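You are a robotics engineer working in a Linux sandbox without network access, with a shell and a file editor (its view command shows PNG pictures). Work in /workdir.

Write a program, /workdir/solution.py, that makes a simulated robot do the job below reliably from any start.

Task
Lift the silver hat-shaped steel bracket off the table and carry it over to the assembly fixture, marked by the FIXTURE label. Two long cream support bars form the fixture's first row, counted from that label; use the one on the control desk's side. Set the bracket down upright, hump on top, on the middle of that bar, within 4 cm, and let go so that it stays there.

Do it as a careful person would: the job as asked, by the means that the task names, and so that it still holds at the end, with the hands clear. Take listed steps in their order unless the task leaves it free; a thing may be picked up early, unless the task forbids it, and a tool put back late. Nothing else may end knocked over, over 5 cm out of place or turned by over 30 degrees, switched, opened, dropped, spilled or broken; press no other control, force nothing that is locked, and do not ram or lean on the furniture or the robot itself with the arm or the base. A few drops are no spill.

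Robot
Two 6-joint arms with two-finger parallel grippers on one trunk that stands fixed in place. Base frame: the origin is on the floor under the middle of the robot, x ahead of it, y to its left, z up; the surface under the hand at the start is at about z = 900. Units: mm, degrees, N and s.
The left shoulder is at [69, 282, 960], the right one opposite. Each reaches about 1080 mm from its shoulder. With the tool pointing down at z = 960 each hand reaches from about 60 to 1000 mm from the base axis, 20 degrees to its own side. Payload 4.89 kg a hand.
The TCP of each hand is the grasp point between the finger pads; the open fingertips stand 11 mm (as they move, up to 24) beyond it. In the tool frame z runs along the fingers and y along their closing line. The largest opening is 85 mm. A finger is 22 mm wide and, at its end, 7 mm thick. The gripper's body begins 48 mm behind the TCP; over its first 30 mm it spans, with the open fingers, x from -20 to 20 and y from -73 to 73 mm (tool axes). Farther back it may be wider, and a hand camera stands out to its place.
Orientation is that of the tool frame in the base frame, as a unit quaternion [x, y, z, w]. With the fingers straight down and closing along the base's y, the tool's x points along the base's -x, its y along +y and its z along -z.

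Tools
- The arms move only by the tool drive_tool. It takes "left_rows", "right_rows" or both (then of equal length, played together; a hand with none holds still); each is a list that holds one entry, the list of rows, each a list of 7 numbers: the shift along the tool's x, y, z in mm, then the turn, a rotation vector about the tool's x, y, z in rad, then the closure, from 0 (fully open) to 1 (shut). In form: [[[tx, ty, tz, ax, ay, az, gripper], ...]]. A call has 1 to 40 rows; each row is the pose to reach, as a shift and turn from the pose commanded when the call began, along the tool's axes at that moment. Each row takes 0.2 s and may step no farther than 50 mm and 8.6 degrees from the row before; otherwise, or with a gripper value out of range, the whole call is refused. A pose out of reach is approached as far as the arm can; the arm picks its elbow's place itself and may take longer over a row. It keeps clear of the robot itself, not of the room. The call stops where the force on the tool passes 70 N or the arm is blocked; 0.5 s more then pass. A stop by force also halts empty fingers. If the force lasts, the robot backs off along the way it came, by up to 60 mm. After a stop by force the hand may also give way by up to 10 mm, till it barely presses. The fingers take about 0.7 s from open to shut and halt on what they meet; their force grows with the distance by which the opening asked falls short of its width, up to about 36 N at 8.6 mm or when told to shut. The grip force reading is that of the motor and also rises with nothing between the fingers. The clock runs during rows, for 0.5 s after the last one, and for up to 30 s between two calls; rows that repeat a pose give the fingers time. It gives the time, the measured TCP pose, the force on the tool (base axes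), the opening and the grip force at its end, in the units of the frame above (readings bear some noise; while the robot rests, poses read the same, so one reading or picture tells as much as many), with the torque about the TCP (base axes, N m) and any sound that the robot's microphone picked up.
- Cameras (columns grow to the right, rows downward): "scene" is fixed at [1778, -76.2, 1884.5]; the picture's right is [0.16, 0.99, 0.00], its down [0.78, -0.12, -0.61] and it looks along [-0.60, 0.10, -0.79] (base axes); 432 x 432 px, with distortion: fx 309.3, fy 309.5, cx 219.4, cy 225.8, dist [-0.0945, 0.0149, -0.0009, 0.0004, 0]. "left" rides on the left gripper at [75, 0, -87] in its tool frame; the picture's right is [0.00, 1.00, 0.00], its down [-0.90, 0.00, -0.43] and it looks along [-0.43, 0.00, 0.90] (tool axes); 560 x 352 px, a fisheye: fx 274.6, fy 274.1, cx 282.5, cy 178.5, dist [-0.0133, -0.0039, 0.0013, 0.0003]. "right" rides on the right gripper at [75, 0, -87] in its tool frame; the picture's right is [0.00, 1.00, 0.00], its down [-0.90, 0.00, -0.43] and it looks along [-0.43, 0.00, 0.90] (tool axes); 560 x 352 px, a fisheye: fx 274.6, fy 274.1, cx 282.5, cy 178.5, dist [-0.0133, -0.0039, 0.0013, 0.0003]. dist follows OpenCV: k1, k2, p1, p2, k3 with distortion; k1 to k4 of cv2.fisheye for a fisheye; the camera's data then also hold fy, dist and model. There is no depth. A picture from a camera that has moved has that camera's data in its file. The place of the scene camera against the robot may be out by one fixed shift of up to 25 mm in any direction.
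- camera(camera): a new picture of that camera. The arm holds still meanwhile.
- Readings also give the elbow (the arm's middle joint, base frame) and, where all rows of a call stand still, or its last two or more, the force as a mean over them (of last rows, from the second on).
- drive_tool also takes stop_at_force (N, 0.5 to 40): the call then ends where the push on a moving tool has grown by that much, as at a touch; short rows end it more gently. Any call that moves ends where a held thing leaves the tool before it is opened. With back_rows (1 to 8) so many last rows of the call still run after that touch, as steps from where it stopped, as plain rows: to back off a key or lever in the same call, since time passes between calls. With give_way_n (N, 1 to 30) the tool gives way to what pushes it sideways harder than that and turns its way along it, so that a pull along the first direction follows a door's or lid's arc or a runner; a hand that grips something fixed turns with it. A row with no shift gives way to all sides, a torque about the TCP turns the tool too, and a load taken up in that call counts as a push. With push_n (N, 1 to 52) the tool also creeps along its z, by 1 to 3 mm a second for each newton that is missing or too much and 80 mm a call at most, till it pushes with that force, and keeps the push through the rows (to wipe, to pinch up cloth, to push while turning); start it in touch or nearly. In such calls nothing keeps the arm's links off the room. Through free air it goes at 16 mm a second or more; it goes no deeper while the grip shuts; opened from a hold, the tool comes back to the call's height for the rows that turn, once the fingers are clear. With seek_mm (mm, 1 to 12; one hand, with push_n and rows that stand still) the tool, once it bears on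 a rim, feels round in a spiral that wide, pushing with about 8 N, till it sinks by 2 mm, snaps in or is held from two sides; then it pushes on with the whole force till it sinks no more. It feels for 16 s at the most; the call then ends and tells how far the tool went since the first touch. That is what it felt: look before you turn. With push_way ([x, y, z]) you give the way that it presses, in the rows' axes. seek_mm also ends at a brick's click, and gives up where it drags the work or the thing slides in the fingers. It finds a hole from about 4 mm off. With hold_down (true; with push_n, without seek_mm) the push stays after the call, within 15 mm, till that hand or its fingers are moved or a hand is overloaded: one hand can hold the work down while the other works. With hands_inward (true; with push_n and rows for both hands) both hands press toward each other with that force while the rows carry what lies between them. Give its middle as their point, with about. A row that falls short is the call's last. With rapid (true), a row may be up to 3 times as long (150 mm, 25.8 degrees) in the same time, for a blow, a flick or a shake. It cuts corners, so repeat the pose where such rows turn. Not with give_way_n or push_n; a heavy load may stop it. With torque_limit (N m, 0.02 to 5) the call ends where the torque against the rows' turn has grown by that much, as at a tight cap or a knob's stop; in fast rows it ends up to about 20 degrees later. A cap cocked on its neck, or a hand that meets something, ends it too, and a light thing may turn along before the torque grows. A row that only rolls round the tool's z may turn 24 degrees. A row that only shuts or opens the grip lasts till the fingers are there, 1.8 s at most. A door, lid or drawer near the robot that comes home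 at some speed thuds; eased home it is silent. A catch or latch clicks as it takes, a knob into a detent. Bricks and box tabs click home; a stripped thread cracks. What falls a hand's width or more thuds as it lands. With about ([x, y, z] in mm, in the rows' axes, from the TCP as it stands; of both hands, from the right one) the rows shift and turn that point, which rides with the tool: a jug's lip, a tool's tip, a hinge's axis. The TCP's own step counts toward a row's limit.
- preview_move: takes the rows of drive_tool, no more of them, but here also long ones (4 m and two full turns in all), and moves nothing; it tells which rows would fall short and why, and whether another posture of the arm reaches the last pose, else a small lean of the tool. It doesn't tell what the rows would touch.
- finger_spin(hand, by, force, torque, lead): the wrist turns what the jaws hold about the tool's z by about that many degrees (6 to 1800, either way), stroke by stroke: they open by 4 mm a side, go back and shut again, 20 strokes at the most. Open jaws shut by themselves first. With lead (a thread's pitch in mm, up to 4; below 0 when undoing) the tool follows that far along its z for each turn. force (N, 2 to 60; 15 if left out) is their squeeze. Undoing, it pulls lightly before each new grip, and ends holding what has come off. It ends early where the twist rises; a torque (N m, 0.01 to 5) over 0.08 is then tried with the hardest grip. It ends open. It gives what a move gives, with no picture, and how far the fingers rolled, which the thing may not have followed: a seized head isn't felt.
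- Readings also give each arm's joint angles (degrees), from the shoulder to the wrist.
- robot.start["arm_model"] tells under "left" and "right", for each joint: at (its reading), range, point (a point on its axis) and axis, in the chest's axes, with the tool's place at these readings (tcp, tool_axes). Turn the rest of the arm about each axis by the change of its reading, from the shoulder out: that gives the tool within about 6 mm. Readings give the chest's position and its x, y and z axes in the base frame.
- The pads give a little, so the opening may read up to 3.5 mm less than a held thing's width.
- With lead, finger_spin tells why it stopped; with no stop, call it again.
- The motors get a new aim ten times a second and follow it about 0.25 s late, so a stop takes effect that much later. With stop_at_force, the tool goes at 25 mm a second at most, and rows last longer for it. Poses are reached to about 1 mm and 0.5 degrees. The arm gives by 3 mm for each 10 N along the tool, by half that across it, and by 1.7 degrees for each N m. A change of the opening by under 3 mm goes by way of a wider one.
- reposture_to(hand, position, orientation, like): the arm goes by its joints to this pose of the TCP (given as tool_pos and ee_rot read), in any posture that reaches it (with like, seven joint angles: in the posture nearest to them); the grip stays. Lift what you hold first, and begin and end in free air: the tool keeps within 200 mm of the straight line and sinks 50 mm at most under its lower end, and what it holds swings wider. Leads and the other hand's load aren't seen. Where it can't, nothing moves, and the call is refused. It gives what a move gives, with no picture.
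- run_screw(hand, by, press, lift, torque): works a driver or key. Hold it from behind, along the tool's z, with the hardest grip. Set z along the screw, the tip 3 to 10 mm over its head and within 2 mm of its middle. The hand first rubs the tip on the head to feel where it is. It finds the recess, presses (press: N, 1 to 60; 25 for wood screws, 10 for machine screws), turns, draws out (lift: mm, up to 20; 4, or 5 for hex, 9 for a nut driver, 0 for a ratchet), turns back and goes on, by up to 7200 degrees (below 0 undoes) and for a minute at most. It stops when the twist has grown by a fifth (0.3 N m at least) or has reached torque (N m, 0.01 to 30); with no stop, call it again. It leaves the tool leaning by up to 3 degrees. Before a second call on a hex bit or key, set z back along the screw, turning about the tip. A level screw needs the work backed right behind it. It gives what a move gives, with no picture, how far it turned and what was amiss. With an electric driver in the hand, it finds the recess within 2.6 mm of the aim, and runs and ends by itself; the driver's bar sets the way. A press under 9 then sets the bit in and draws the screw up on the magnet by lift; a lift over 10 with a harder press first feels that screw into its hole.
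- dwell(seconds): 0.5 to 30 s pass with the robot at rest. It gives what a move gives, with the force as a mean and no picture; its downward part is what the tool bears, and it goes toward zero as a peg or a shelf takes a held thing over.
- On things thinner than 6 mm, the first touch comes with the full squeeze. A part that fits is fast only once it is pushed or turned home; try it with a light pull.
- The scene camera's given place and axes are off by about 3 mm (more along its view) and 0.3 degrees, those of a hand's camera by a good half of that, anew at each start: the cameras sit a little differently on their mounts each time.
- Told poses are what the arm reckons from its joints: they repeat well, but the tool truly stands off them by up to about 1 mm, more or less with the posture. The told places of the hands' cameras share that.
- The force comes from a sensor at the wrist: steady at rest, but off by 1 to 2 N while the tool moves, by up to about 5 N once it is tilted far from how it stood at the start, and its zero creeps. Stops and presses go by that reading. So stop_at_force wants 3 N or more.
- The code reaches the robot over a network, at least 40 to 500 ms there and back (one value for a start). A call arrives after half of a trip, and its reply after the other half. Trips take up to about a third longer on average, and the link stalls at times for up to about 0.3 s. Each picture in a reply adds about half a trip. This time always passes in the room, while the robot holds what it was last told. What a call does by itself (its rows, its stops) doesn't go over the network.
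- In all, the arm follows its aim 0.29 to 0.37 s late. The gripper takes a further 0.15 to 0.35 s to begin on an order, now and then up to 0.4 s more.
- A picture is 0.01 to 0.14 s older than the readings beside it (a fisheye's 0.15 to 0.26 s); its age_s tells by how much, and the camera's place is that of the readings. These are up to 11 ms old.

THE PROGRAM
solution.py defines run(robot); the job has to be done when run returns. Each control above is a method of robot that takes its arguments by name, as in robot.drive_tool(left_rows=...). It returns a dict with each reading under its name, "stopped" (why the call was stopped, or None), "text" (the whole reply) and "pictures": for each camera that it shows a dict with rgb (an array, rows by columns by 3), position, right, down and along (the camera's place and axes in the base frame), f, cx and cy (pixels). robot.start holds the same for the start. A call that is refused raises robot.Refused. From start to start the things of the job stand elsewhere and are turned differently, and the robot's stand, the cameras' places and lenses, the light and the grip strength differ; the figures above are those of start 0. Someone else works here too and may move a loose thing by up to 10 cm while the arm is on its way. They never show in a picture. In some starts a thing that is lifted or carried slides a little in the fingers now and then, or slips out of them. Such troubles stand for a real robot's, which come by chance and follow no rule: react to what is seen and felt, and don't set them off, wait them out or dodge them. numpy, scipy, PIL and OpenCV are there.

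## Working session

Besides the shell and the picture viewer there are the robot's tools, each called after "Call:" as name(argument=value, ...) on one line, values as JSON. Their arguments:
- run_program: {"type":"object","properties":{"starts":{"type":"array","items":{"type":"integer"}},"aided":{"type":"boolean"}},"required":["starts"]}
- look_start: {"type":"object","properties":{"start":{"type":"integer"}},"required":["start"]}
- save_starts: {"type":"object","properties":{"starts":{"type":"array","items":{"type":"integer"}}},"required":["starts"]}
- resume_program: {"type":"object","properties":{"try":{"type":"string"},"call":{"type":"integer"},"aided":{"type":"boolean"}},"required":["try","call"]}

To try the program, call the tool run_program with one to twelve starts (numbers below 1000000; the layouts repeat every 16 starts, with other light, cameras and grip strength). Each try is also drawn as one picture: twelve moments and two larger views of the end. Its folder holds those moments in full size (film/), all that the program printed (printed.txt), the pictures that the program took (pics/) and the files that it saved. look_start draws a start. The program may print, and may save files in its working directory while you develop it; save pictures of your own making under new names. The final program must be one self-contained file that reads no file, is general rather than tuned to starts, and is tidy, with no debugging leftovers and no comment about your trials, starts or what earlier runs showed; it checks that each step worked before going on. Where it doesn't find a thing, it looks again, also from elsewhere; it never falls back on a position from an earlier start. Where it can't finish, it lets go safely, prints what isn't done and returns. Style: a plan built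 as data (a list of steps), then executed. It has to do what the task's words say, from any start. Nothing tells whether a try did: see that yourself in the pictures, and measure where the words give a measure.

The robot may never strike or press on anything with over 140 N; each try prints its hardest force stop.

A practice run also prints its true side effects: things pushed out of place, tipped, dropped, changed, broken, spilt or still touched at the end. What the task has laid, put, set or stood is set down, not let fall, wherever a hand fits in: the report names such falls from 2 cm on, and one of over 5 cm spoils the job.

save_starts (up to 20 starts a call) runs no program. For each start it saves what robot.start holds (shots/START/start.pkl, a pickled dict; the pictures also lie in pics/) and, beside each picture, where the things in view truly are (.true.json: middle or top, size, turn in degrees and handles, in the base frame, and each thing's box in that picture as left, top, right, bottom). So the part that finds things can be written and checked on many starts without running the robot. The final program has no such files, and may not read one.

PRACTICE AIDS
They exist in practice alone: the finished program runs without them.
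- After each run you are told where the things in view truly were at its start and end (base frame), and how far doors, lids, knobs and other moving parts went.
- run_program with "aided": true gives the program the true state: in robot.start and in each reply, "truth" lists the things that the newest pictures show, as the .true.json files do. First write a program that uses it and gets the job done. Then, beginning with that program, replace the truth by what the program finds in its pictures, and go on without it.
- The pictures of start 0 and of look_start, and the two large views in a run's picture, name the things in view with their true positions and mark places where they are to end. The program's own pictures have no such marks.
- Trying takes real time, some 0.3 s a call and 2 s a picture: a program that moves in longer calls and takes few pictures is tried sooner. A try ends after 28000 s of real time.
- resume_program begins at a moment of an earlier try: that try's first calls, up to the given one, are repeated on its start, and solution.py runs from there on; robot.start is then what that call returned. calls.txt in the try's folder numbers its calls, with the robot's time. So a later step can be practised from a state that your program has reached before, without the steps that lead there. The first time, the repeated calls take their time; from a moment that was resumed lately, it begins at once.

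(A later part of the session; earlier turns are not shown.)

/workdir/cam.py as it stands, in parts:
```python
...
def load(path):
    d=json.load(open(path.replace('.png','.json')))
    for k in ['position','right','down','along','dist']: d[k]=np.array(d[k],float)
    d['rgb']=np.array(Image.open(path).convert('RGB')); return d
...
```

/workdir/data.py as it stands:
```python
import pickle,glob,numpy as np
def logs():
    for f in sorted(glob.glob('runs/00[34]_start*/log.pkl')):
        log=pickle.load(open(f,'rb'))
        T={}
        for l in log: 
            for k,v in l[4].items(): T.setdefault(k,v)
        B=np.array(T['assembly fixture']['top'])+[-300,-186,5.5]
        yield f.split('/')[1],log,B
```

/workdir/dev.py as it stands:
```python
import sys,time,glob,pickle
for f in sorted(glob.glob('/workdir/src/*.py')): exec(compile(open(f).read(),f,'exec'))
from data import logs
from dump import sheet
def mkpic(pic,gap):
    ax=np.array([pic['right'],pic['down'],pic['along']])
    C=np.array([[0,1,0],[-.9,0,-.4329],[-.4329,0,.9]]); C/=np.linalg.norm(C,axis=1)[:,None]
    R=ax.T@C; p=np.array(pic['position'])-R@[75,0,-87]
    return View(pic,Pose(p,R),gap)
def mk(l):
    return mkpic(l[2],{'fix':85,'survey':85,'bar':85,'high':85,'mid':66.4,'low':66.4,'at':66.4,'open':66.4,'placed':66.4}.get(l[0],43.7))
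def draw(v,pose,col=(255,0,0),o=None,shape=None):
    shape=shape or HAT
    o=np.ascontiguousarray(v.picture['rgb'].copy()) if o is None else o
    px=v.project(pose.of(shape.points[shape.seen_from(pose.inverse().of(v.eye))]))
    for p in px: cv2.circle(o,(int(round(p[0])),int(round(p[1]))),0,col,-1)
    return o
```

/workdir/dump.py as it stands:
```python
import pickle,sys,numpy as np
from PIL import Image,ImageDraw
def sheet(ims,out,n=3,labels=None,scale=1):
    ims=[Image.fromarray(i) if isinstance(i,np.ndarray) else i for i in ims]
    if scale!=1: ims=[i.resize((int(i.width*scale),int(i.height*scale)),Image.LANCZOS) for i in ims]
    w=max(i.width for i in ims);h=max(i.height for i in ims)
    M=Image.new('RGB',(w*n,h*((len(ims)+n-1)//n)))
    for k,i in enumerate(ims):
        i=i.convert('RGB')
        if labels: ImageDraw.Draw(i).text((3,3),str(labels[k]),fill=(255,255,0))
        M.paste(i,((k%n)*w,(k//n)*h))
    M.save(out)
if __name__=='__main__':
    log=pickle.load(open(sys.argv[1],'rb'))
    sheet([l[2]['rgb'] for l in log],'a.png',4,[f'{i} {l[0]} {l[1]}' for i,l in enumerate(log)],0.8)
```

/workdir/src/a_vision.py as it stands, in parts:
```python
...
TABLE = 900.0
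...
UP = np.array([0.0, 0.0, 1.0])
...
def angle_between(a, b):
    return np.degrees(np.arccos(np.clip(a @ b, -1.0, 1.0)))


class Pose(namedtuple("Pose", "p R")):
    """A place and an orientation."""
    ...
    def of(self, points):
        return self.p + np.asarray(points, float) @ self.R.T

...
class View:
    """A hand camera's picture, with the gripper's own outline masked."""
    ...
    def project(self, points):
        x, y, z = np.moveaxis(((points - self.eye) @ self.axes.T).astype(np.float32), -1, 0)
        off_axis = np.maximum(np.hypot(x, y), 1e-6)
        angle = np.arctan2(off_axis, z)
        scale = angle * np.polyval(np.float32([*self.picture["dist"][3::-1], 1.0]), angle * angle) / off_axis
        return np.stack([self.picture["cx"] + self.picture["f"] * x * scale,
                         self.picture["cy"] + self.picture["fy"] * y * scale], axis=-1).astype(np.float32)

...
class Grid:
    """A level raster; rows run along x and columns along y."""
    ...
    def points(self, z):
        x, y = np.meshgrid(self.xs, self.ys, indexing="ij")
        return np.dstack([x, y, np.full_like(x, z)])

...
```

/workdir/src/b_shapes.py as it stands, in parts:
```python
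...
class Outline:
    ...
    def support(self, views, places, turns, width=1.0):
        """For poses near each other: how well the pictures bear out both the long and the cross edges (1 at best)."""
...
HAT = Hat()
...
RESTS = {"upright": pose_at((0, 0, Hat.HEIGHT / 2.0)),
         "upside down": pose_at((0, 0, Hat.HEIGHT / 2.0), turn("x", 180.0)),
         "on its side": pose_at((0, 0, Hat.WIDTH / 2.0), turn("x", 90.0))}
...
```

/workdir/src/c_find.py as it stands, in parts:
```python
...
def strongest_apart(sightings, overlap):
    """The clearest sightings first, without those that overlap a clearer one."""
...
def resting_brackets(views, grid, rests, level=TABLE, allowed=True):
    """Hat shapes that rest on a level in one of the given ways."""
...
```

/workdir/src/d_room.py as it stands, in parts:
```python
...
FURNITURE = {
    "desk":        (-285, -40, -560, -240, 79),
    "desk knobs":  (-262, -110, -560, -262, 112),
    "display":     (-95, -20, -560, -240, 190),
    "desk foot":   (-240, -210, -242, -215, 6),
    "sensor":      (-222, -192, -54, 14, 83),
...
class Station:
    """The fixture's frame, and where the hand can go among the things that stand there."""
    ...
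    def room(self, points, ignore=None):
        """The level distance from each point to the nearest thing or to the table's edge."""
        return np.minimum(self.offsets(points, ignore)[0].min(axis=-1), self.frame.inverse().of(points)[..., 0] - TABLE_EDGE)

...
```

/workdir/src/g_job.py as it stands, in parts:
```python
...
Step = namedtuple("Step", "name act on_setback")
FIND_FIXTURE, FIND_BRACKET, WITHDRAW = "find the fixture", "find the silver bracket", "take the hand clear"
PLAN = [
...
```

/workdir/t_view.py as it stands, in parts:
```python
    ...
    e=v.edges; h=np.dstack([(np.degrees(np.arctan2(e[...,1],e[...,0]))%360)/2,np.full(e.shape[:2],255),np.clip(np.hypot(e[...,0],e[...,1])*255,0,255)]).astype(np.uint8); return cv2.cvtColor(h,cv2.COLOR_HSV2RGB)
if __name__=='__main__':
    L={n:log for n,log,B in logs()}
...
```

Call:
run_program(starts=[1,6,7,8,12,9], aided=true)

```text
start 1: the program ran to its end; ended at 88 s after 61 calls; force stops 0; side effects: none; picture: runs/011_start1/film.png
truly, at the start (base frame, mm): silver hat bracket middle [297.0, 197.0, 911.0], turned -76.0 degrees; assembly fixture top [1070.0, 180.0, 970.0], turned -90.0 degrees; black hat bracket middle [360.0, -60.0, 911.0], turned -90.0 degrees; fixture clamp switch middle [533.0, -290.0, 988.0], turned to 0.0 degrees (shut 0.0, open 90.0); front left clamp arm middle [770.0, 542.0, 1136.0], turned to 115.0 degrees (shut 0.0, open 115.0); main switch middle [625.0, -290.0, 988.0], turned to 90.0 degrees (shut 0.0, open 90.0); front right clamp arm middle [770.0, -182.0, 1136.0], turned to 115.0 degrees (shut 0.0, open 115.0); gun test button middle [533.0, -390.0, 983.0], slid to -0.0 (shut 0.0, open 4.0)
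truly, at the end (base frame, mm): silver hat bracket middle [770.0, -3.0, 987.0], turned -89.0 degrees; assembly fixture top [1070.0, 180.0, 970.0], turned -90.0 degrees; black hat bracket middle [360.0, -60.0, 911.0], turned -90.0 degrees; front right clamp arm middle [770.0, -182.0, 1136.0], turned to 115.0 degrees (shut 0.0, open 115.0)
truly, parts that move: fixture clamp switch turns from 0 (shut) to 90 (open) degrees: 0 at the start, 0 to 0 on the way, 0 at the end; front left clamp arm turns from 0 (shut) to 115 (open) degrees: 115 at the start, 115 to 115 on the way, 115 at the end; main switch turns from 0 (shut) to 90 (open) degrees: 90 at the start, 90 to 90 on the way, 90 at the end; front right clamp arm turns from 0 (shut) to 115 (open) degrees: 115 at the start, 115 to 115 on the way, 115 at the end; gun test button slides from 0 (shut) to 4 (open) mm: -0 at the start, -0 to -0 on the way, -0 at the end; far clamp switch turns from 0 (shut) to 90 (open) degrees: 90 at the start, 90 to 90 on the way, 90 at the end; emergency stop button slides from 0 (shut) to 8 (open) mm: 0 at the start, 0 to 0 on the way, 0 at the end; reset button slides from 0 (shut) to 4 (open) mm: -0 at the start, -0 to -0 on the way, -0 at the end
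found [296 196 913] rel [-473  203] yaw 104 tilt 0 | B [297.0, 197.0, 911.0] -76.0 0
carry the bracket: stopped in row 2 (left hand): the held thing left the tool; the commanded pose is now the measured one
found [296 198 912] rel [-473  204] yaw 101 tilt 0 | B [297.0, 199.0, 911.0] -79.0 0
The bracket stands upright on the bar, 2 mm from its middle.
Done.

start 6: the program ran to its end; ended at 87 s after 61 calls; force stops 0; side effects: none; picture: runs/011_start6/film.png
truly, at the start (base frame, mm): silver hat bracket middle [273.0, 104.0, 911.0], turned -61.0 degrees; assembly fixture top [1020.0, 180.0, 970.0], turned -90.0 degrees; fixture clamp switch middle [483.0, -290.0, 988.0], turned to 0.0 degrees (shut 0.0, open 90.0); front right clamp arm middle [720.0, -183.0, 1136.0], turned to 115.0 degrees (shut 0.0, open 115.0); main switch middle [575.0, -290.0, 988.0], turned to 90.0 degrees (shut 0.0, open 90.0); front left clamp arm middle [720.0, 542.0, 1136.0], turned to 115.0 degrees (shut 0.0, open 115.0); black hat bracket middle [384.0, -120.0, 911.0], turned -90.0 degrees; gun test button middle [483.0, -390.0, 983.0], slid to -0.0 (shut 0.0, open 4.0); far clamp switch middle [575.0, -390.0, 988.0], turned to 90.0 degrees (shut 0.0, open 90.0); reset button middle [483.0, -490.0, 983.0], slid to -0.0 (shut 0.0, open 4.0); emergency stop button middle [575.0, -490.0, 1001.0], slid to 0.0 (shut 0.0, open 8.0)
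truly, at the end (base frame, mm): silver hat bracket middle [720.0, -3.0, 987.0], turned -91.0 degrees; assembly fixture top [1020.0, 180.0, 970.0], turned -90.0 degrees; black hat bracket middle [384.0, -120.0, 911.0], turned -90.0 degrees; front right clamp arm middle [720.0, -183.0, 1136.0], turned to 115.0 degrees (shut 0.0, open 115.0)
truly, parts that move: fixture clamp switch turns from 0 (shut) to 90 (open) degrees: 0 at the start, 0 to 0 on the way, 0 at the end; front right clamp arm turns from 0 (shut) to 115 (open) degrees: 115 at the start, 115 to 115 on the way, 115 at the end; main switch turns from 0 (shut) to 90 (open) degrees: 90 at the start, 90 to 90 on the way, 90 at the end; front left clamp arm turns from 0 (shut) to 115 (open) degrees: 115 at the start, 115 to 115 on the way, 115 at the end; gun test button slides from 0 (shut) to 4 (open) mm: -0 at the start, -0 to -0 on the way, -0 at the end; far clamp switch turns from 0 (shut) to 90 (open) degrees: 90 at the start, 90 to 90 on the way, 90 at the end; reset button slides from 0 (shut) to 4 (open) mm: -0 at the start, -0 to -0 on the way, -0 at the end; emergency stop button slides from 0 (shut) to 8 (open) mm: 0 at the start, 0 to 0 on the way, 0 at the end
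found [273 103 914] rel [-447  109] yaw 119 tilt 0 | B [273.0, 104.0, 911.0] -61.0 0
carry the bracket: stopped in row 2 (left hand): the held thing left the tool; the commanded pose is now the measured one
found [270 102 913] rel [-450  108] yaw 120 tilt 0 | B [270.0, 103.0, 911.0] -60.0 0
The bracket stands upright on the bar, 2 mm from its middle.
Done.

start 7: the program ran to its end; ended at 165 s after 103 calls; force stops 0; side effects: none; picture: runs/011_start7/film.png
truly, at the start (base frame, mm): silver hat bracket middle [414.0, 7.0, 911.0], turned 149.0 degrees; assembly fixture top [1020.0, 130.0, 970.0], turned -90.0 degrees; front right clamp arm middle [720.0, -233.0, 1136.0], turned to 115.0 degrees (shut 0.0, open 115.0); main switch middle [575.0, -340.0, 988.0], turned to 90.0 degrees (shut 0.0, open 90.0); fixture clamp switch middle [483.0, -340.0, 988.0], turned to 0.0 degrees (shut 0.0, open 90.0); far clamp switch middle [575.0, -440.0, 988.0], turned to 90.0 degrees (shut 0.0, open 90.0); gun test button middle [483.0, -440.0, 983.0], slid to -0.0 (shut 0.0, open 4.0); emergency stop button middle [575.0, -540.0, 1001.0], slid to 0.0 (shut 0.0, open 8.0); front left clamp arm middle [720.0, 492.0, 1136.0], turned to 115.0 degrees (shut 0.0, open 115.0); reset button middle [483.0, -540.0, 983.0], slid to -0.0 (shut 0.0, open 4.0); sponge middle [850.0, -370.0, 916.0]; air valve lever middle [530.0, -641.0, 1069.0], turned to 90.0 degrees (shut 0.0, open 90.0); middle right clamp arm middle [1020.0, -233.0, 1136.0], turned to 115.0 degrees (shut 0.0, open 115.0); black hat bracket middle [310.0, -39.0, 911.0], turned -90.0 degrees; degreaser bottle middle [820.0, -610.0, 1035.0], turned 110.0 degrees; degreaser bottle trigger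 middle [832.0, -645.0, 1125.0], turned to -0.0 degrees (shut 0.0, open 20.0)
truly, at the end (base frame, mm): silver hat bracket middle [721.0, -55.0, 987.0], turned 90.0 degrees; assembly fixture top [1020.0, 130.0, 970.0], turned -90.0 degrees; black hat bracket middle [310.0, -39.0, 911.0], turned -90.0 degrees; front right clamp arm middle [720.0, -233.0, 1136.0], turned to 115.0 degrees (shut 0.0, open 115.0)
truly, parts that move: front right clamp arm turns from 0 (shut) to 115 (open) degrees: 115 at the start, 115 to 115 on the way, 115 at the end; main switch turns from 0 (shut) to 90 (open) degrees: 90 at the start, 90 to 90 on the way, 90 at the end; fixture clamp switch turns from 0 (shut) to 90 (open) degrees: 0 at the start, 0 to 0 on the way, 0 at the end; far clamp switch turns from 0 (shut) to 90 (open) degrees: 90 at the start, 90 to 90 on the way, 90 at the end; gun test button slides from 0 (shut) to 4 (open) mm: -0 at the start, -0 to -0 on the way, -0 at the end; emergency stop button slides from 0 (shut) to 8 (open) mm: 0 at the start, 0 to 0 on the way, 0 at the end; front left clamp arm turns from 0 (shut) to 115 (open) degrees: 115 at the start, 115 to 115 on the way, 115 at the end; reset button slides from 0 (shut) to 4 (open) mm: -0 at the start, -0 to -0 on the way, -0 at the end
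found [413   8 908] rel [-307   62] yaw 149 tilt 0 | B [414.0, 7.0, 911.0] 149.0 0
lift the bracket: stopped in row 1 (left hand): the held thing left the tool; the commanded pose is now the measured one
found [413  11 908] rel [-307   65] yaw 150 tilt 0 | B [414.0, 10.0, 911.0] 149.0 0
carry the bracket: stopped in row 8 (left hand): the held thing left the tool; the commanded pose is now the measured one
found [419  32 908] rel [-302   86] yaw 153 tilt 0 | B [421.0, 31.0, 911.0] 154.0 0
carry the bracket: stopped in row 9 (left hand): the held thing left the tool; the commanded pose is now the measured one
found [465  74 909] rel [-256  128] yaw 148 tilt 0 | B [467.0, 72.0, 911.0] 148.0 0
The bracket stands upright on the bar, 0 mm from its middle.
Done.

start 8: the program ran to its end; ended at 51 s after 40 calls; force stops 0; side effects: none; picture: runs/011_start8/film.png
truly, at the start (base frame, mm): silver hat bracket middle [408.0, -255.0, 911.0], turned 76.0 degrees; assembly fixture top [1020.0, 130.0, 970.0], turned -90.0 degrees; far clamp switch middle [575.0, -440.0, 988.0], turned to 90.0 degrees (shut 0.0, open 90.0); main switch middle [575.0, -340.0, 988.0], turned to 90.0 degrees (shut 0.0, open 90.0); gun test button middle [483.0, -440.0, 983.0], slid to -0.0 (shut 0.0, open 4.0); fixture clamp switch middle [483.0, -340.0, 988.0], turned to 0.0 degrees (shut 0.0, open 90.0); emergency stop button middle [575.0, -540.0, 1001.0], slid to 0.0 (shut 0.0, open 8.0); front right clamp arm middle [720.0, -233.0, 1136.0], turned to 115.0 degrees (shut 0.0, open 115.0); reset button middle [483.0, -540.0, 983.0], slid to -0.0 (shut 0.0, open 4.0); air valve lever middle [530.0, -641.0, 1069.0], turned to 90.0 degrees (shut 0.0, open 90.0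); gauge needle middle [488.0, -737.0, 1032.0], turned to 27.1 degrees (shut -135.0, open 135.0); degreaser bottle trigger middle [832.0, -645.0, 1125.0], turned to -0.0 degrees (shut 0.0, open 20.0); black hat bracket middle [310.0, -289.0, 911.0], turned -90.0 degrees; degreaser bottle middle [820.0, -610.0, 1035.0], turned 110.0 degrees; sponge middle [850.0, -370.0, 916.0]
truly, at the end (base frame, mm): silver hat bracket middle [719.0, -53.0, 987.0], turned 90.0 degrees; assembly fixture top [1020.0, 130.0, 970.0], turned -90.0 degrees; front right clamp arm middle [720.0, -233.0, 1136.0], turned to 115.0 degrees (shut 0.0, open 115.0)
truly, parts that move: far clamp switch turns from 0 (shut) to 90 (open) degrees: 90 at the start, 90 to 90 on the way, 90 at the end; main switch turns from 0 (shut) to 90 (open) degrees: 90 at the start, 90 to 90 on the way, 90 at the end; gun test button slides from 0 (shut) to 4 (open) mm: -0 at the start, -0 to -0 on the way, -0 at the end; fixture clamp switch turns from 0 (shut) to 90 (open) degrees: 0 at the start, 0 to 0 on the way, 0 at the end; emergency stop button slides from 0 (shut) to 8 (open) mm: 0 at the start, 0 to 0 on the way, 0 at the end; front right clamp arm turns from 0 (shut) to 115 (open) degrees: 115 at the start, 115 to 115 on the way, 115 at the end; reset button slides from 0 (shut) to 4 (open) mm: -0 at the start, -0 to -0 on the way, -0 at the end; air valve lever turns from 0 (shut) to 90 (open) degrees: 90 at the start, 90 to 90 on the way, 90 at the end
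found [ 407 -255  914] rel [-313 -199] yaw 77 tilt 0 | B [408.0, -255.0, 911.0] 76.0 0
The bracket stands upright on the bar, 2 mm from its middle.
Done.

start 12: the program ran to its end; ended at 107 s after 81 calls; force stops 0; side effects: none; picture: runs/011_start12/film.png
truly, at the start (base frame, mm): silver hat bracket middle [511.0, -34.0, 911.0], turned -75.0 degrees; assembly fixture top [1120.0, 230.0, 970.0], turned -90.0 degrees; fixture clamp switch middle [583.0, -240.0, 988.0], turned to 0.0 degrees (shut 0.0, open 90.0); gun test button middle [583.0, -340.0, 983.0], slid to -0.0 (shut 0.0, open 4.0); main switch middle [675.0, -240.0, 988.0], turned to 90.0 degrees (shut 0.0, open 90.0); far clamp switch middle [675.0, -340.0, 988.0], turned to 90.0 degrees (shut 0.0, open 90.0); black hat bracket middle [410.0, -133.0, 911.0], turned -90.0 degrees; reset button middle [583.0, -440.0, 983.0], slid to -0.0 (shut 0.0, open 4.0); emergency stop button middle [675.0, -440.0, 1001.0], slid to 0.0 (shut 0.0, open 8.0); front right clamp arm middle [820.0, -133.0, 1136.0], turned to 115.0 degrees (shut 0.0, open 115.0); air valve lever middle [630.0, -541.0, 1069.0], turned to 90.0 degrees (shut 0.0, open 90.0); gauge needle middle [588.0, -637.0, 1032.0], turned to 27.1 degrees (shut -135.0, open 135.0)
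truly, at the end (base frame, mm): silver hat bracket middle [819.0, 44.0, 987.0], turned -91.0 degrees; assembly fixture top [1120.0, 230.0, 970.0], turned -90.0 degrees; front right clamp arm middle [820.0, -133.0, 1136.0], turned to 115.0 degrees (shut 0.0, open 115.0); black hat bracket middle [410.0, -133.0, 911.0], turned -90.0 degrees
truly, parts that move: fixture clamp switch turns from 0 (shut) to 90 (open) degrees: 0 at the start, 0 to 0 on the way, 0 at the end; gun test button slides from 0 (shut) to 4 (open) mm: -0 at the start, -0 to -0 on the way, -0 at the end; main switch turns from 0 (shut) to 90 (open) degrees: 90 at the start, 90 to 90 on the way, 90 at the end; far clamp switch turns from 0 (shut) to 90 (open) degrees: 90 at the start, 90 to 90 on the way, 90 at the end; reset button slides from 0 (shut) to 4 (open) mm: -0 at the start, -0 to -0 on the way, -0 at the end; emergency stop button slides from 0 (shut) to 8 (open) mm: 0 at the start, 0 to 0 on the way, 0 at the end; front right clamp arm turns from 0 (shut) to 115 (open) degrees: 115 at the start, 115 to 115 on the way, 115 at the end; air valve lever turns from 0 (shut) to 90 (open) degrees: 90 at the start, 90 to 90 on the way, 90 at the end
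found [511 -34 903] rel [-308  -79] yaw 105 tilt 0 | B [511.0, -34.0, 911.0] -75.0 0
reach for the bracket: the hand has no room to take the bracket where it lies
found [510 -33 907] rel [-309  -78] yaw 105 tilt 0 | B [511.0, -34.0, 911.0] -75.0 0
check that it stays on the middle of the bar: the bracket was first laid on open table
found [441 175 905] rel [-379  131] yaw 89 tilt 0 | B [441.0, 175.0, 911.0] -90.0 0
The bracket stands upright on the bar, 2 mm from its middle.
Done.

start 9: the program ran to its end; ended at 49 s after 41 calls; force stops 0; side effects: none; picture: runs/011_start9/film.png
truly, at the start (base frame, mm): silver hat bracket middle [205.0, -54.0, 911.0], turned -138.0 degrees; assembly fixture top [1020.0, 130.0, 970.0], turned -90.0 degrees; fixture clamp switch middle [483.0, -340.0, 988.0], turned to 0.0 degrees (shut 0.0, open 90.0); front right clamp arm middle [720.0, -233.0, 1136.0], turned to 115.0 degrees (shut 0.0, open 115.0); main switch middle [575.0, -340.0, 988.0], turned to 90.0 degrees (shut 0.0, open 90.0); gun test button middle [483.0, -440.0, 983.0], slid to -0.0 (shut 0.0, open 4.0); black hat bracket middle [310.0, -304.0, 911.0], turned -90.0 degrees; far clamp switch middle [575.0, -440.0, 988.0], turned to 90.0 degrees (shut 0.0, open 90.0); reset button middle [483.0, -540.0, 983.0], slid to -0.0 (shut 0.0, open 4.0); front left clamp arm middle [720.0, 492.0, 1136.0], turned to 115.0 degrees (shut 0.0, open 115.0); emergency stop button middle [575.0, -540.0, 1001.0], slid to 0.0 (shut 0.0, open 8.0)
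truly, at the end (base frame, mm): silver hat bracket middle [719.0, -55.0, 987.0], turned 90.0 degrees; assembly fixture top [1020.0, 130.0, 970.0], turned -90.0 degrees; front right clamp arm middle [720.0, -233.0, 1136.0], turned to 115.0 degrees (shut 0.0, open 115.0)
truly, parts that move: fixture clamp switch turns from 0 (shut) to 90 (open) degrees: 0 at the start, 0 to 0 on the way, 0 at the end; front right clamp arm turns from 0 (shut) to 115 (open) degrees: 115 at the start, 115 to 115 on the way, 115 at the end; main switch turns from 0 (shut) to 90 (open) degrees: 90 at the start, 90 to 90 on the way, 90 at the end; gun test button slides from 0 (shut) to 4 (open) mm: -0 at the start, -0 to -0 on the way, -0 at the end; far clamp switch turns from 0 (shut) to 90 (open) degrees: 90 at the start, 90 to 90 on the way, 90 at the end; reset button slides from 0 (shut) to 4 (open) mm: -0 at the start, -0 to -0 on the way, -0 at the end; front left clamp arm turns from 0 (shut) to 115 (open) degrees: 115 at the start, 115 to 115 on the way, 115 at the end; emergency stop button slides from 0 (shut) to 8 (open) mm: 0 at the start, 0 to 0 on the way, 0 at the end
found [205 -56 907] rel [-514    1] yaw 42 tilt 0 | B [205.0, -54.0, 911.0] -138.0 0
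The bracket stands upright on the bar, 2 mm from its middle.
Done.
```

```bash
cd /workdir && for d in runs/010_start0 runs/011_*; do echo "--- $d"; grep -E "seen|follow|move |preview" $d/full.txt | cut -c1-200; done
```

```text
--- runs/010_start0
   seen [358 -39 913] t0 0.69/0.31 | [398 248 912] t0 0.56/1.00 | [281 342 905] t0 0.22/1.05 | [241 362 908] t0 0.16/0.96
   seen [400 249 911] t0 0.51/0.93 | [258 413 912] t180 0.20/0.84 | [393 414 910] t0 0.16/0.86 | [517 231 922] t90 0.14/0.81
   preview left hand would fall short: row 23, 24, 25, 26, 27, 28, 29, 30, 31 (row 23: joint 6 at its end (1 is at the shoulder); short by 1.0 mm and 56.0 degree
   follow [401.5 248.9 909. ] shift [ 1.8 -0.  -2.4] 0.70/0.92
   follow [401.8 255.5 908.8] shift [ 0.3  6.5 -2.6] 0.10/0.73
move True [ 0.  0. 15.] [ 0.  0. -1.] (44.0, 66.0, np.float64(0.0)) [ 769.   -3. 1002.] [-0.   -0.09 -1.  ]
   seen [470 245 910] t0 0.45/0.96 | [255 415 908] t180 0.23/0.85 | [457 412 914] t180 0.19/0.87 | [351 414 911] t0 0.15/1.01
   follow [472.1 245.4 908.4] shift [ 2.  -0.  -1.4] 0.63/0.87
   follow [471.7 246.  912.2] shift [-0.4  0.5  2.4] 0.61/0.70
   follow [471.9 245.7 911.2] shift [ 0.2 -0.2  1.4] 0.71/0.65
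move True [ 0.  0. 16.] [ 0.  0. -1.] (44.0, 66.0, np.float64(0.7117502791571501)) [ 769.   -3. 1003.] [-0.   -0.09 -1.  ]
--- runs/011_start1
   seen [358 -60 916] t0 0.61/0.30 | [297 195 916] t0 0.29/1.01 | [241 399 910] t0 0.18/0.97 | [243  76 907] t0 0.13/0.90
   seen [296 196 913] t0 0.52/0.94 | [228 348 919] t90 0.30/0.82 | [228 240 922] t90 0.20/0.76 | [227  90 920] t90 0.14/0.80
   follow [296.5 197.1 913.7] shift [0.5 0.7 0.3] 0.76/1.09
   follow [296.4 196.  911.7] shift [-0.1 -1.1 -1.8] 0.78/1.05
   follow [296.9 196.9 914.2] shift [0.5 0.9 0.7] 0.65/0.79
move True [ 0.  0. 15.] [-0.  0. -1.] (44.0, 66.0, np.float64(2.84591215417198e-07)) [ 769.   -4. 1004.] [ 0.   -0.07 -1.  ]
   seen [296 198 912] t0 0.50/0.91 | [228 290 927] t90 0.24/0.34 | [245 363 905] t0 0.18/0.96 | [228 179 925] t90 0.16/0.60
   follow [295.7 197.8 910.8] shift [-0.6 -0.2 -1.4] 0.71/1.08
   follow [296.4 197.9 911.3] shift [ 0.7  0.  -0.8] 0.77/1.02
   follow [297.1 199.1 914.4] shift [0.7 1.2 2.2] 0.56/0.70
move True [ 0.  0. 15.] [-0.  0. -1.] (44.0, 66.0, np.float64(0.0)) [ 769.   -4. 1004.] [ 0.   -0.07 -1.  ]
--- runs/011_start12
   seen [ 406 -133  914] t0 0.58/0.18 | [ 290 -198  911] t0 0.15/0.99 | [ 289 -100  914] t0 0.14/1.01
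   seen [510 -38 908] t0 0.60/0.89 | [ 407 -137  907] t0 0.58/0.18 | [279 318 929] t90 0.35/0.94 | [277 -64 923] t90 0.32/0.83
   seen [ 408 -135  904] t0 0.50/0.19 | [511 -34 903] t0 0.50/1.04 | [ 364 -137  907] t0 0.15/0.94 | [633  47 915] t180 0.13/0.27
   seen [ 407 -136  905] t0 0.49/0.19 | [510 -33 907] t0 0.42/1.01 | [ 363 -136  906] t0 0.14/0.91 | [434 -62 919] t90 0.13/0.79
   follow [513.7 -36.  908.9] shift [ 3.3 -3.1  1.7] 0.68/0.94
   follow [513.3 -36.7 915.2] shift [-0.5 -0.7  8.1] 0.58/0.80
   follow [512.7 -35.5 910.3] shift [-0.5  1.3  3.2] 0.58/0.80
move False [21.  0. 18.] [ 0.  0. -1.] (44.0, 56.0, np.float64(48.47950213034456)) [442. 194. 929.] [ 0.  0. -1.]
   seen [441 175 905] t0 0.51/0.96 | [556 188 906] t180 0.17/0.89 | [560 290 925] t90 0.16/0.61 | [457 102 905] t0 0.12/0.89
   follow [441.  177.2 908.9] shift [0.2 1.7 3.4] 0.85/0.92
   follow [441.1 176.4 909.9] shift [ 0.1 -0.8  4.5] 0.70/0.81
   follow [440.8 175.8 908.9] shift [-0.3 -0.6  3.5] 0.61/0.61
move True [ 0.  0. 20.] [-0.  0. -1.] (44.0, 66.0, np.float64(5.033024727425186)) [ 820.   48. 1003.] [-0.   -0.11 -0.99]
--- runs/011_start6
   seen [272 101 913] t0 0.63/1.14 | [ 381 -122  913] t0 0.58/0.22 | [193  -3 909] t0 0.18/0.85
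   seen [273 103 914] t0 0.70/0.93 | [180 227 928] t90 0.24/0.59 | [180 118 928] t90 0.13/0.49 | [386 -89 921] t90 0.11/0.31
   follow [272.8 102.6 911.7] shift [-0.3 -0.  -2.4] 0.78/1.19
   follow [273.5 102.7 914.1] shift [ 0.7  0.1 -0.1] 0.62/0.93
   follow [273.4 101.7 912.6] shift [-0.1 -1.  -1.6] 0.57/0.64
move True [ 0.  0. 15.] [-0.  0. -1.] (44.0, 66.0, np.float64(4.0247275657524445e-07)) [ 720.   -4. 1005.] [-0.  -0.1 -1. ]
   seen [270 102 913] t0 0.67/0.92 | [180 222 926] t90 0.20/0.70 | [179  26 925] t90 0.14/0.51 | [179 122 926] t90 0.12/0.41
   follow [270.2 100.7 912. ] shift [-0.  -1.  -1.4] 0.79/1.04
   follow [270.6 101.6 914.6] shift [0.3 0.9 1.1] 0.62/0.95
   follow [270.4 100.8 913.2] shift [-0.2 -0.8 -0.2] 0.58/0.65
move True [ 0.  0. 15.] [-0.  0. -1.] (44.0, 66.0, np.float64(4.0247275657524445e-07)) [ 720.   -4. 1005.] [-0.  -0.1 -1. ]
--- runs/011_start7
   seen [412   8 913] t0 0.52/1.04 | [310 -38 911] t0 0.46/0.58 | [193 359 911] t0 0.25/0.98 | [248 293 908] t0 0.21/0.98
   seen [413   8 908] t0 0.74/1.10 | [308 -39 907] t0 0.64/0.16 | [494 160 910] t0 0.14/0.76 | [508  -7 911] t0 0.13/0.85
   follow [413.3   8.2 907.3] shift [-0.1  0.5 -0.4] 0.71/0.96
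   follow [412.1   8.3 911.1] shift [-1.2  0.2  3.5] 0.71/0.88
   follow [412.7   8.1 910.3] shift [ 0.7 -0.3  2.6] 0.62/0.63
move True [ 0.  0. 18.] [-0.  0. -1.] (44.0, 66.0, np.float64(2.841083834948222)) [ 721.  -52. 1001.] [ 0.   -0.08 -1.  ]
   seen [413  11 908] t0 0.74/1.07 | [308 -39 907] t0 0.64/0.17 | [494 163 908] t0 0.16/0.80 | [507  -8 909] t0 0.15/0.83
   follow [412.5  10.9 908.5] shift [-0.7  0.3  0.9] 0.74/1.01
   follow [411.9  10.9 910.1] shift [-0.6 -0.   2.5] 0.70/0.88
   follow [411.8  11.3 910.6] shift [-0.   0.4  3. ] 0.63/0.57
move True [ 0.  0. 18.] [-0.  0. -1.] (44.0, 66.0, np.float64(2.8452164007065903)) [ 721.  -52. 1001.] [ 0.   -0.08 -1.  ]
   seen [419  32 908] t0 0.69/0.88 | [455 119 920] t90 0.18/0.84 | [506  10 907] t0 0.16/0.89 | [572  19 909] t180 0.14/0.85
   follow [420.6  32.6 907.6] shift [ 2.   0.8 -0.5] 0.72/0.94
   follow [419.3  32.9 911.2] shift [-1.3  0.3  3.1] 0.73/0.79
   follow [419.8  32.4 909.9] shift [ 0.5 -0.5  1.7] 0.64/0.71
move True [ 0.  0. 17.] [-0.  0. -1.] (44.0, 66.0, np.float64(2.3768961624577747)) [ 721.  -52. 1000.] [ 0.   -0.08 -1.  ]
   seen [465  74 909] t0 0.58/0.87 | [721 -84 975] t4 0.29/0.50 | [ 652 -153  994] t90 0.24/0.74 | [ 715 -128  986] t9 0.24/0.28
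   follow [466.4  73.5 907.6] shift [ 1.4 -0.1 -1.4] 0.79/1.00
   follow [465.3  73.4 910.8] shift [-1.1 -0.1  1.8] 0.73/0.90
   follow [465.5  73.6 910.2] shift [0.2 0.3 1.2] 0.67/0.63
move True [ 0.  0. 17.] [-0.  0. -1.] (44.0, 66.0, np.float64(1.5103386809098538)) [ 721.  -52. 1000.] [ 0.   -0.08 -1.  ]
--- runs/011_start8
   seen [ 310 -290  906] t0 0.60/0.49 | [ 408 -256  908] t0 0.60/0.91 | [395 358 917] t0 0.20/0.97 | [195 312 909] t0 0.15/0.97
   seen [ 407 -255  914] t0 0.66/1.11 | [ 310 -288  915] t0 0.65/0.16 | [ 266 -289  915] t0 0.17/0.83
   follow [ 407.1 -255.9  908. ] shift [ 0.5 -1.1 -6.5] 0.85/1.09
   follow [ 407.1 -256.3  909.6] shift [-0.  -0.3 -4.9] 0.73/0.99
   follow [ 406.8 -255.2  911.4] shift [-0.3  1.1 -3.1] 0.72/0.87
move True [ 0.  0. 15.] [-0.  0. -1.] (44.0, 66.0, np.float64(0.0)) [ 720.  -54. 1002.] [ 0.   -0.07 -1.  ]
--- runs/011_start9
   seen [ 306 -302  912] t0 0.60/0.33 | [201 -54 913] t0 0.59/0.91 | [194 356 911] t0 0.29/1.00 | [191  26 906] t0 0.15/0.85
   seen [205 -56 907] t0 0.51/0.93 | [ 193 -191  908] t180 0.11/0.85 | [189  77 910] t180 0.10/0.93
   preview left hand would fall short: row 23, 24, 25, 26 (row 23: joint 6 at its end (1 is at the shoulder); short by 2.0 mm and 103.0 degrees; another posture 
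   follow [206.7 -55.4 906.5] shift [ 1.5  0.6 -0.5] 0.80/1.10
   follow [207.  -55.6 909.6] shift [ 0.2 -0.3  2.6] 0.78/1.15
   follow [206.3 -55.3 909.2] shift [-0.6  0.4  2.2] 0.68/0.78
move True [ 0.  0. 18.] [ 0.  0. -1.] (44.0, 66.0, np.float64(3.4795379741303805)) [ 719.  -53. 1003.] [-0.   -0.13 -0.99]
```

```bash
cd /workdir && grep -hE "lift|carry|set the|let go" runs/011_start7/full.txt runs/011_start8/full.txt runs/011_start9/full.txt runs/011_start12/full.txt runs/011_start1/full.txt | grep -v "^==" | cut -c1-230
```

```text
49.3 lift the bra n1 [412.4, 9.1, 946.5] gap 0.0 F [-0.1, -0.2, 0.0] J [35, 11, 0, 108, 119, 90, 4] stopped in row 1 (left hand): the held thing left the tool; the comman  B [414.0, 10.0, 911.0] 149.0 0
82.9 lift the bra n1 [411.3, 10.5, 946.9] gap 43.7 F [0.3, -0.3, -0.9] J [35, 11, 0, 108, 119, 90, 5]   B [413.0, 9.0, 933.0] 150.0 0
85.3 carry the br n12 [577.0, 56.8, 962.1] gap 0.0 F [-0.4, 0.7, 0.7] J [22, 21, 0, 93, 115, 88, -40] stopped in row 8 (left hand): the held thing left the tool; the comman  B [421.0, 31.0, 911.0] 154.0 0
115.7 lift the bra n1 [418.8, 32.2, 947.8] gap 43.7 F [0.5, 0.1, -1.6] J [32, 9, 0, 110, 119, 90, 6]   B [420.0, 31.0, 932.0] 154.0 0
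118.3 carry the br n11 [626.5, 37.1, 1008.8] gap 0.0 F [-0.3, 0.9, 0.0] J [22, 25, 0, 80, 107, 88, -46] stopped in row 9 (left hand): the held thing left the tool; the comman  B [467.0, 72.0, 911.0] 148.0 0
150.3 lift the bra n1 [465.8, 73.6, 948.3] gap 43.7 F [0.3, 0.1, -0.9] J [26, 10, 0, 109, 118, 90, -6]   B [467.0, 72.0, 933.0] 148.0 0
153.2 carry the br n9 [720.4, -51.9, 1011.6] gap 43.7 F [0.5, 0.0, -0.7] J [25, 44, 0, 48, 94, 86, -65]   B [720.0, -55.0, 997.0] 90.0 5
155.1 set the brac n7g [720.8, -52.0, 1002.0] gap 43.7 F [0.6, -0.8, 1.2] J [25, 45, 0, 49, 95, 86, -65] stopped in row 5 (left hand): the force on the tool changed by as much  B [721.0, -55.0, 987.0] 90.0 5
157.2 let go n3 [720.8, -51.9, 1002.1] gap 66.0 F [0.5, -0.2, 0.5] J [25, 45, 0, 49, 95, 86, -65]   B [721.0, -55.0, 987.0] 90.0 5
158.6 let go n2 [720.1, -48.4, 1046.6] gap 66.0 F [0.3, -0.4, -0.6] J [24, 44, 0, 43, 89, 86, -65]   B [721.0, -55.0, 987.0] 90.0 5
38.4 lift the bra n1 [406.9, -256.4, 951.7] gap 43.5 F [-0.1, 0.0, -1.3] J [53, 39, 0, 65, 104, 90, -51]   B [407.0, -255.0, 933.0] 77.0 1
42.0 carry the br n14 [719.3, -52.0, 1013.8] gap 43.5 F [0.3, -0.2, -0.6] J [25, 44, 0, 47, 94, 86, -65]   B [719.0, -52.0, 995.0] 90.0 4
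43.4 set the brac n7g [719.4, -53.4, 1005.7] gap 43.5 F [0.4, 0.1, -0.3] J [25, 45, 0, 48, 95, 86, -65] stopped in row 4 (left hand): the force on the tool changed by as much  B [719.0, -53.0, 987.0] 90.0 4
45.3 let go n3 [719.5, -53.4, 1005.7] gap 65.9 F [0.1, 0.0, 0.2] J [25, 45, 0, 48, 94, 86, -65]   B [719.0, -53.0, 987.0] 90.0 4
46.4 let go n2 [719.7, -50.0, 1050.7] gap 65.9 F [0.0, -0.2, -0.5] J [25, 45, 0, 41, 87, 86, -65]   B [719.0, -53.0, 987.0] 90.0 4
35.8 lift the bra n1 [206.9, -55.7, 947.7] gap 43.5 F [0.4, -0.1, -1.3] J [57, 5, 0, 114, 120, 90, 98]   B [207.0, -56.0, 933.0] -139.0 0
40.4 carry the br n19 [718.9, -52.1, 1015.3] gap 43.5 F [-0.5, 0.1, -1.7] J [24, 43, 0, 50, 96, 84, -66]   B [719.0, -54.0, 1001.0] 90.0 7
42.1 set the brac n7g [719.2, -54.1, 1002.7] gap 43.5 F [-0.1, -0.4, -0.9] J [24, 44, 0, 51, 97, 84, -66] stopped in row 6 (left hand): the force on the tool changed by as much  B [719.0, -55.0, 988.0] 89.0 6
43.8 let go n3 [719.2, -53.9, 1003.8] gap 65.9 F [0.7, -0.1, 0.4] J [24, 44, 0, 51, 97, 84, -66]   B [719.0, -55.0, 987.0] 90.0 5
45.0 let go n2 [719.0, -48.0, 1048.7] gap 65.9 F [0.6, -0.3, -1.3] J [24, 43, 0, 46, 91, 84, -66]   B [719.0, -55.0, 987.0] 90.0 5
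63.4 lift the bra n1 [508.4, -16.3, 952.0] gap 44.0 F [-0.1, -0.1, -1.6] J [32, 21, 0, 93, 115, 90, 137]   B [513.0, -34.0, 933.0] -76.0 0
65.8 carry the br n8 [441.4, 193.2, 939.8] gap 44.0 F [-0.1, -0.1, -1.1] J [13, -2, 0, 123, 121, 90, 103]   B [441.0, 175.0, 921.0] -90.0 0
67.5 set the brac n7g [441.5, 193.1, 929.7] gap 44.0 F [0.1, -0.5, 0.8] J [13, -1, 0, 124, 123, 90, 103] stopped in row 5 (left hand): the force on the tool changed by as much  B [441.0, 175.0, 911.0] -90.0 0
69.5 let go n3 [441.4, 193.1, 929.7] gap 56.4 F [-0.1, 0.0, -0.3] J [13, -1, 0, 124, 123, 90, 103]   B [441.0, 175.0, 911.0] -90.0 0
70.7 let go n2 [441.8, 193.7, 974.7] gap 56.4 F [-0.8, -0.1, -0.7] J [13, -4, 0, 119, 115, 90, 103]   B [441.0, 175.0, 911.0] -90.0 0
93.4 lift the bra n1 [441.3, 176.5, 947.2] gap 43.6 F [-0.6, -0.1, -1.7] J [15, -1, 0, 121, 120, 90, -76]   B [441.0, 175.0, 933.0] -90.0 0
97.2 carry the br n14 [819.9, 48.0, 1015.9] gap 43.6 F [-0.1, -0.1, -1.2] J [15, 51, 0, 34, 88, 84, -76]   B [820.0, 45.0, 1002.0] -91.0 6
99.0 set the brac n7g [819.2, 47.2, 1001.5] gap 43.6 F [-0.4, -0.8, -0.6] J [15, 51, 0, 37, 90, 84, -76] stopped in row 6 (left hand): the force on the tool changed by as much  B [819.0, 44.0, 988.0] -91.0 5
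101.1 let go n3 [819.3, 47.2, 1001.5] gap 66.0 F [-0.1, -0.3, -0.3] J [15, 51, 0, 37, 90, 84, -76]   B [819.0, 44.0, 987.0] -91.0 5
102.3 let go n2 [819.6, 52.3, 1046.4] gap 66.0 F [-0.3, -0.3, -0.4] J [15, 52, 0, 29, 83, 84, -76]   B [819.0, 44.0, 987.0] -91.0 5
44.4 lift the bra n1 [296.7, 196.3, 950.6] gap 43.2 F [-0.1, -0.3, -0.4] J [19, -22, 0, 136, 114, 90, -57]   B [297.0, 199.0, 911.0] -80.0 0
45.6 carry the br n15 [310.3, 190.0, 951.1] gap 0.0 F [0.4, -0.4, -0.5] J [20, -20, 0, 135, 116, 90, -57] stopped in row 2 (left hand): the held thing left the tool; the comman  B [297.0, 199.0, 911.0] -79.0 0
73.5 lift the bra n1 [295.7, 198.1, 949.2] gap 43.6 F [0.5, 0.2, -1.2] J [19, -22, 0, 137, 114, 90, -60]   B [296.0, 199.0, 933.0] -80.0 0
77.5 carry the br n15 [770.2, -3.1, 1016.3] gap 43.6 F [0.2, -0.2, -0.9] J [20, 48, 0, 40, 89, 86, -68]   B [770.0, -3.0, 998.0] -89.0 4
79.3 set the brac n7g [769.7, -3.6, 1006.0] gap 43.6 F [0.3, 0.2, 0.7] J [20, 48, 0, 42, 92, 86, -69] stopped in row 5 (left hand): the force on the tool changed by as much  B [770.0, -3.0, 987.0] -89.0 4
81.4 let go n3 [769.6, -3.6, 1006.1] gap 65.6 F [0.2, 0.2, 0.0] J [20, 48, 0, 42, 92, 86, -69]   B [770.0, -3.0, 987.0] -89.0 4
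82.8 let go n2 [770.1, -0.4, 1050.3] gap 65.6 F [0.0, -0.1, 0.1] J [20, 48, 0, 36, 85, 86, -69]   B [770.0, -3.0, 987.0] -89.0 4
```

```bash
cd /workdir && cat > t_ins.py <<'EOF'
from dev import *
def triples(pat='runs/01*/views.pkl'):
    for f in sorted(glob.glob(pat)):
        L=pickle.load(open(f,'rb')); run=[]
        for i,l in enumerate(L+[dict(step='')]):
            if l['step'].startswith('find the silver'): run.append((i,l))
            else:
                if len(run)>=3: yield f,[r[1] for r in run[-3:]],run[-1][0]
                run=[]
def V(l): return View(l['pic'],Pose(*l['tool']),l['gap'])
def slack(views,pose,sp=1.5):
    out=[]
    for v in views:
        a,b=np.meshgrid(*[np.arange(-2,2.1,1)*sp]*2)
        sh=a.reshape(-1,1)*v.axes[0]+b.reshape(-1,1)*v.axes[1]
        sh=np.vstack([[0,0,0],sh])
        out.append(HAT.support([v],pose.p+sh,np.repeat(pose.R[None],len(sh),0)).max())
    return out
if __name__=='__main__':
  for f,ls,i in triples():
    views=[V(l) for l in ls]; t=ls[-1]['truth']['silver hat bracket']; bar=Pose(*ls[0]['bar'])
    st=Station(bar.p,0); c=np.mean([v.tool.p-45*v.tool.R[:,0] for v in views],axis=0)
    g=Grid(c,190); S=strongest_apart(resting_brackets(views,g,RESTS,TABLE,st.room(g.points(TABLE))>5),HAT.overlap)
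    print(f[5:16],i,t['centre'],' | '.join(f"{np.round(s.pose.p).astype(int)} t{angle_between(s.pose.R[:,2],UP):.0f} {s.score:.2f} {np.round(slack(views,s.pose,1.0),2)}" for s in S[:3]))
EOF
python t_ins.py
```

```text
010_start0/ 8 [400.0, 250.0, 911.0] [400 249 911] t0 0.51 [0.61 0.7  0.74] | [458 412 913] t180 0.18 [0.2  0.18 0.16] | [328 415 910] t180 0.17 [0.22 0.12 0.2 ]
010_start0/ 13 [471.0, 246.0, 911.0] [470 245 909] t0 0.45 [0.55 0.5  0.65] | [255 415 908] t180 0.23 [0.2  0.05 0.32] | [458 414 913] t180 0.17 [0.16 0.2  0.21]
010_start2/ 8 [401.0, -93.0, 911.0] [ 368 -222  907] t0 0.48 [0.59 0.6  0.56] | [399 -94 908] t0 0.45 [0.72 0.72 0.49] | [544 -97 921] t90 0.16 [0.15 0.22 0.14]
010_start2/ 13 [461.0, -14.0, 911.0] [ 368 -223  904] t0 0.48 [0.58 0.62 0.56] | [462 -14 905] t0 0.47 [0.57 0.66 0.6 ] | [545 -95 921] t90 0.15 [0.15 0.25 0.15]
011_start1/ 8 [297.0, 197.0, 911.0] [296 196 912] t0 0.53 [0.66 0.58 0.45] | [228 348 920] t90 0.30 [0.07 0.23 0.6 ] | [228 233 921] t90 0.20 [0.07 0.12 0.43]
011_start1/ 14 [297.0, 199.0, 911.0] [296 198 912] t0 0.50 [0.64 0.54 0.35] | [228 293 929] t90 0.25 [0.1  0.25 0.46] | [228 108 927] t90 0.17 [0.05 0.39 0.25]
011_start12 14 [511.0, -34.0, 911.0] [ 407 -136  904] t0 0.49 [0.55 0.67 0.64] | [510 -33 907] t0 0.42 [0.69 0.74 0.44] | [ 363 -136  908] t0 0.14 [0.16 0.16 0.17]
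011_start12 20 [441.0, 175.0, 911.0] [441 175 904] t0 0.57 [0.69 0.7  0.76] | [556 188 906] t180 0.17 [0.16 0.24 0.11] | [560 290 925] t90 0.16 [0.17 0.14 0.17]
011_start6/ 8 [273.0, 104.0, 911.0] [273 103 913] t0 0.70 [0.67 0.72 0.77] | [180 228 928] t90 0.24 [0.14 0.38 0.38] | [179  96 927] t90 0.13 [0.11 0.24 0.21]
011_start6/ 14 [270.0, 103.0, 911.0] [270 102 913] t0 0.67 [0.66 0.69 0.75] | [180 223 927] t90 0.20 [0.12 0.37 0.36] | [179  26 925] t90 0.14 [0.09 0.24 0.1 ]
011_start7/ 8 [414.0, 7.0, 911.0] [413   8 908] t0 0.73 [0.71 0.79 0.74] | [308 -39 907] t0 0.64 [0.64 0.66 0.63] | [463  93 908] t0 0.18 [0.26 0.12 0.17]
011_start7/ 14 [414.0, 10.0, 911.0] [413  11 908] t0 0.74 [0.69 0.73 0.74] | [308 -39 906] t0 0.64 [0.64 0.68 0.61] | [463  93 909] t0 0.17 [0.27 0.12 0.14]
011_start7/ 20 [421.0, 31.0, 911.0] [419  32 908] t0 0.70 [0.4  0.73 0.82] | [453 175 922] t90 0.20 [0.22 0.23 0.15] | [507  10 908] t0 0.16 [0.09 0.22 0.14]
011_start7/ 26 [467.0, 72.0, 911.0] [465  74 909] t0 0.58 [0.48 0.71 0.62] | [538 -33 919] t90 0.21 [0.14 0.34 0.18] | [671 -87 906] t0 0.20 [0.23 0.26 0.13]
011_start8/ 8 [408.0, -255.0, 911.0] [ 406 -255  914] t0 0.66 [0.7  0.71 0.6 ] | [ 310 -288  915] t0 0.65 [0.68 0.75 0.54] | [ 266 -289  916] t0 0.17 [0.21 0.18 0.16]
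011_start9/ 8 [205.0, -54.0, 911.0] [205 -56 907] t0 0.51 [0.55 0.71 0.71] | [ 193 -187  910] t180 0.11 [0.11 0.14 0.11]
```

```bash
cd /workdir && cat t_mv.py | head -40; cat > t_sens.py <<'EOF'
from dev import *
from t_ins import V
L=pickle.load(open('runs/011_start12/views.pkl','rb'))
print([(i,l['step'][:12]) for i,l in enumerate(L)])
bar=Pose(*L[12]['bar']); st=Station(bar.p,0)
ims=[]
for i in (12,13,14,15):
    v=V(L[i]); o=cv2.resize(v.picture['rgb'],None,fx=1.5,fy=1.5,interpolation=cv2.INTER_CUBIC)
    for n,(x0,x1,y0,y1,h) in FURNITURE.items():
        if not n.startswith('sensor'): continue
        P=st.frame.of([(x,y,z) for z in (0,h) for x,y in((x0,y0),(x1,y0),(x1,y1),(x0,y1))]); px=(v.project(P)*1.5).astype(int)
        for a,b in [(0,1),(1,2),(2,3),(3,0),(4,5),(5,6),(6,7),(7,4),(0,4),(1,5),(2,6),(3,7)]: cv2.line(o,tuple(map(int,px[a])),tuple(map(int,px[b])),(255,0,0) if 'lead' in n else (0,255,0),1)
    ims.append(o)
from PIL import Image
Image.fromarray(np.vstack([np.hstack(ims[:2]),np.hstack(ims[2:])])).save('a.png')
EOF
python t_sens.py
```

```text
from dev import *
st=Station(np.array([720,-56,975.]),0); bar=pose_at((720,-56,975.5),turn('x',-4.5)@turn('z',90))
def desc(m,b):
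    t=b@m.grasp.pose
    return f'bar={m.onto_bar} tcp={np.round(t.p)} head={heading(t.R):.0f} z={np.round(t.R[:,2],2)} w={m.grasp.width} o={m.grasp.opening} c={m.grasp.cost:.0f} goal={np.round(m.goal.p)} head={heading(m.goal.R):.0f} z={np.round(m.goal.R[:,2],2)} tilt={angle_between((m.goal@m.grasp.pose.inverse()).R[:,2],UP):.0f}'
for rest,x,y,yaw in [('upright',408,-255,76),('upright',411,-134,-75),('upright',414,7,149),('upright',205,-54,-138),('on its side',350,100,20),('on its side',350,100,200),('upside down',350,100,20),('upside down',320,110,90),('upright',640,60,30),('on its side',640,60,30),('upside down',660,-120,100)]:
    b=pose_at((x,y,900),turn('z',yaw))@RESTS[rest]; t0=time.time()
    ms=possible_moves(st,b,bar); print(rest,x,y,yaw,len(ms),'%.2fs'%(time.time()-t0))
    if not ms: continue
    m=ms[0]; print('   ',desc(m,b)); t0=time.time()
    legs=st.carrying_route((b@m.grasp.pose).moved(22*UP),m.goal.moved(12*m.normal),hand_balls(44,m.grasp.pose.inverse()),22)
    print('    %.2fs'%(time.time()-t0),' '.join('%d,%d,%d'%tuple(p.p-[720,-56,0]) for p in legs[1][::5]+legs[1][-1:]))
[(0, 'find the fix'), (1, 'find the fix'), (2, 'find the fix'), (3, 'find the fix'), (4, 'measure the '), (5, 'measure the '), (6, 'find the sil'), (7, 'find the sil'), (8, 'find the sil'), (9, 'find the sil'), (10, 'find the sil'), (11, 'find the sil'), (12, 'find the sil'), (13, 'find the sil'), (14, 'find the sil'), (15, 'reach for th'), (16, 'reach for th'), (17, 'reach for th'), (18, 'find the sil'), (19, 'find the sil'), (20, 'find the sil'), (21, 'reach for th'), (22, 'reach for th'), (23, 'reach for th'), (24, 'check that i'), (25, 'check that i')]
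```

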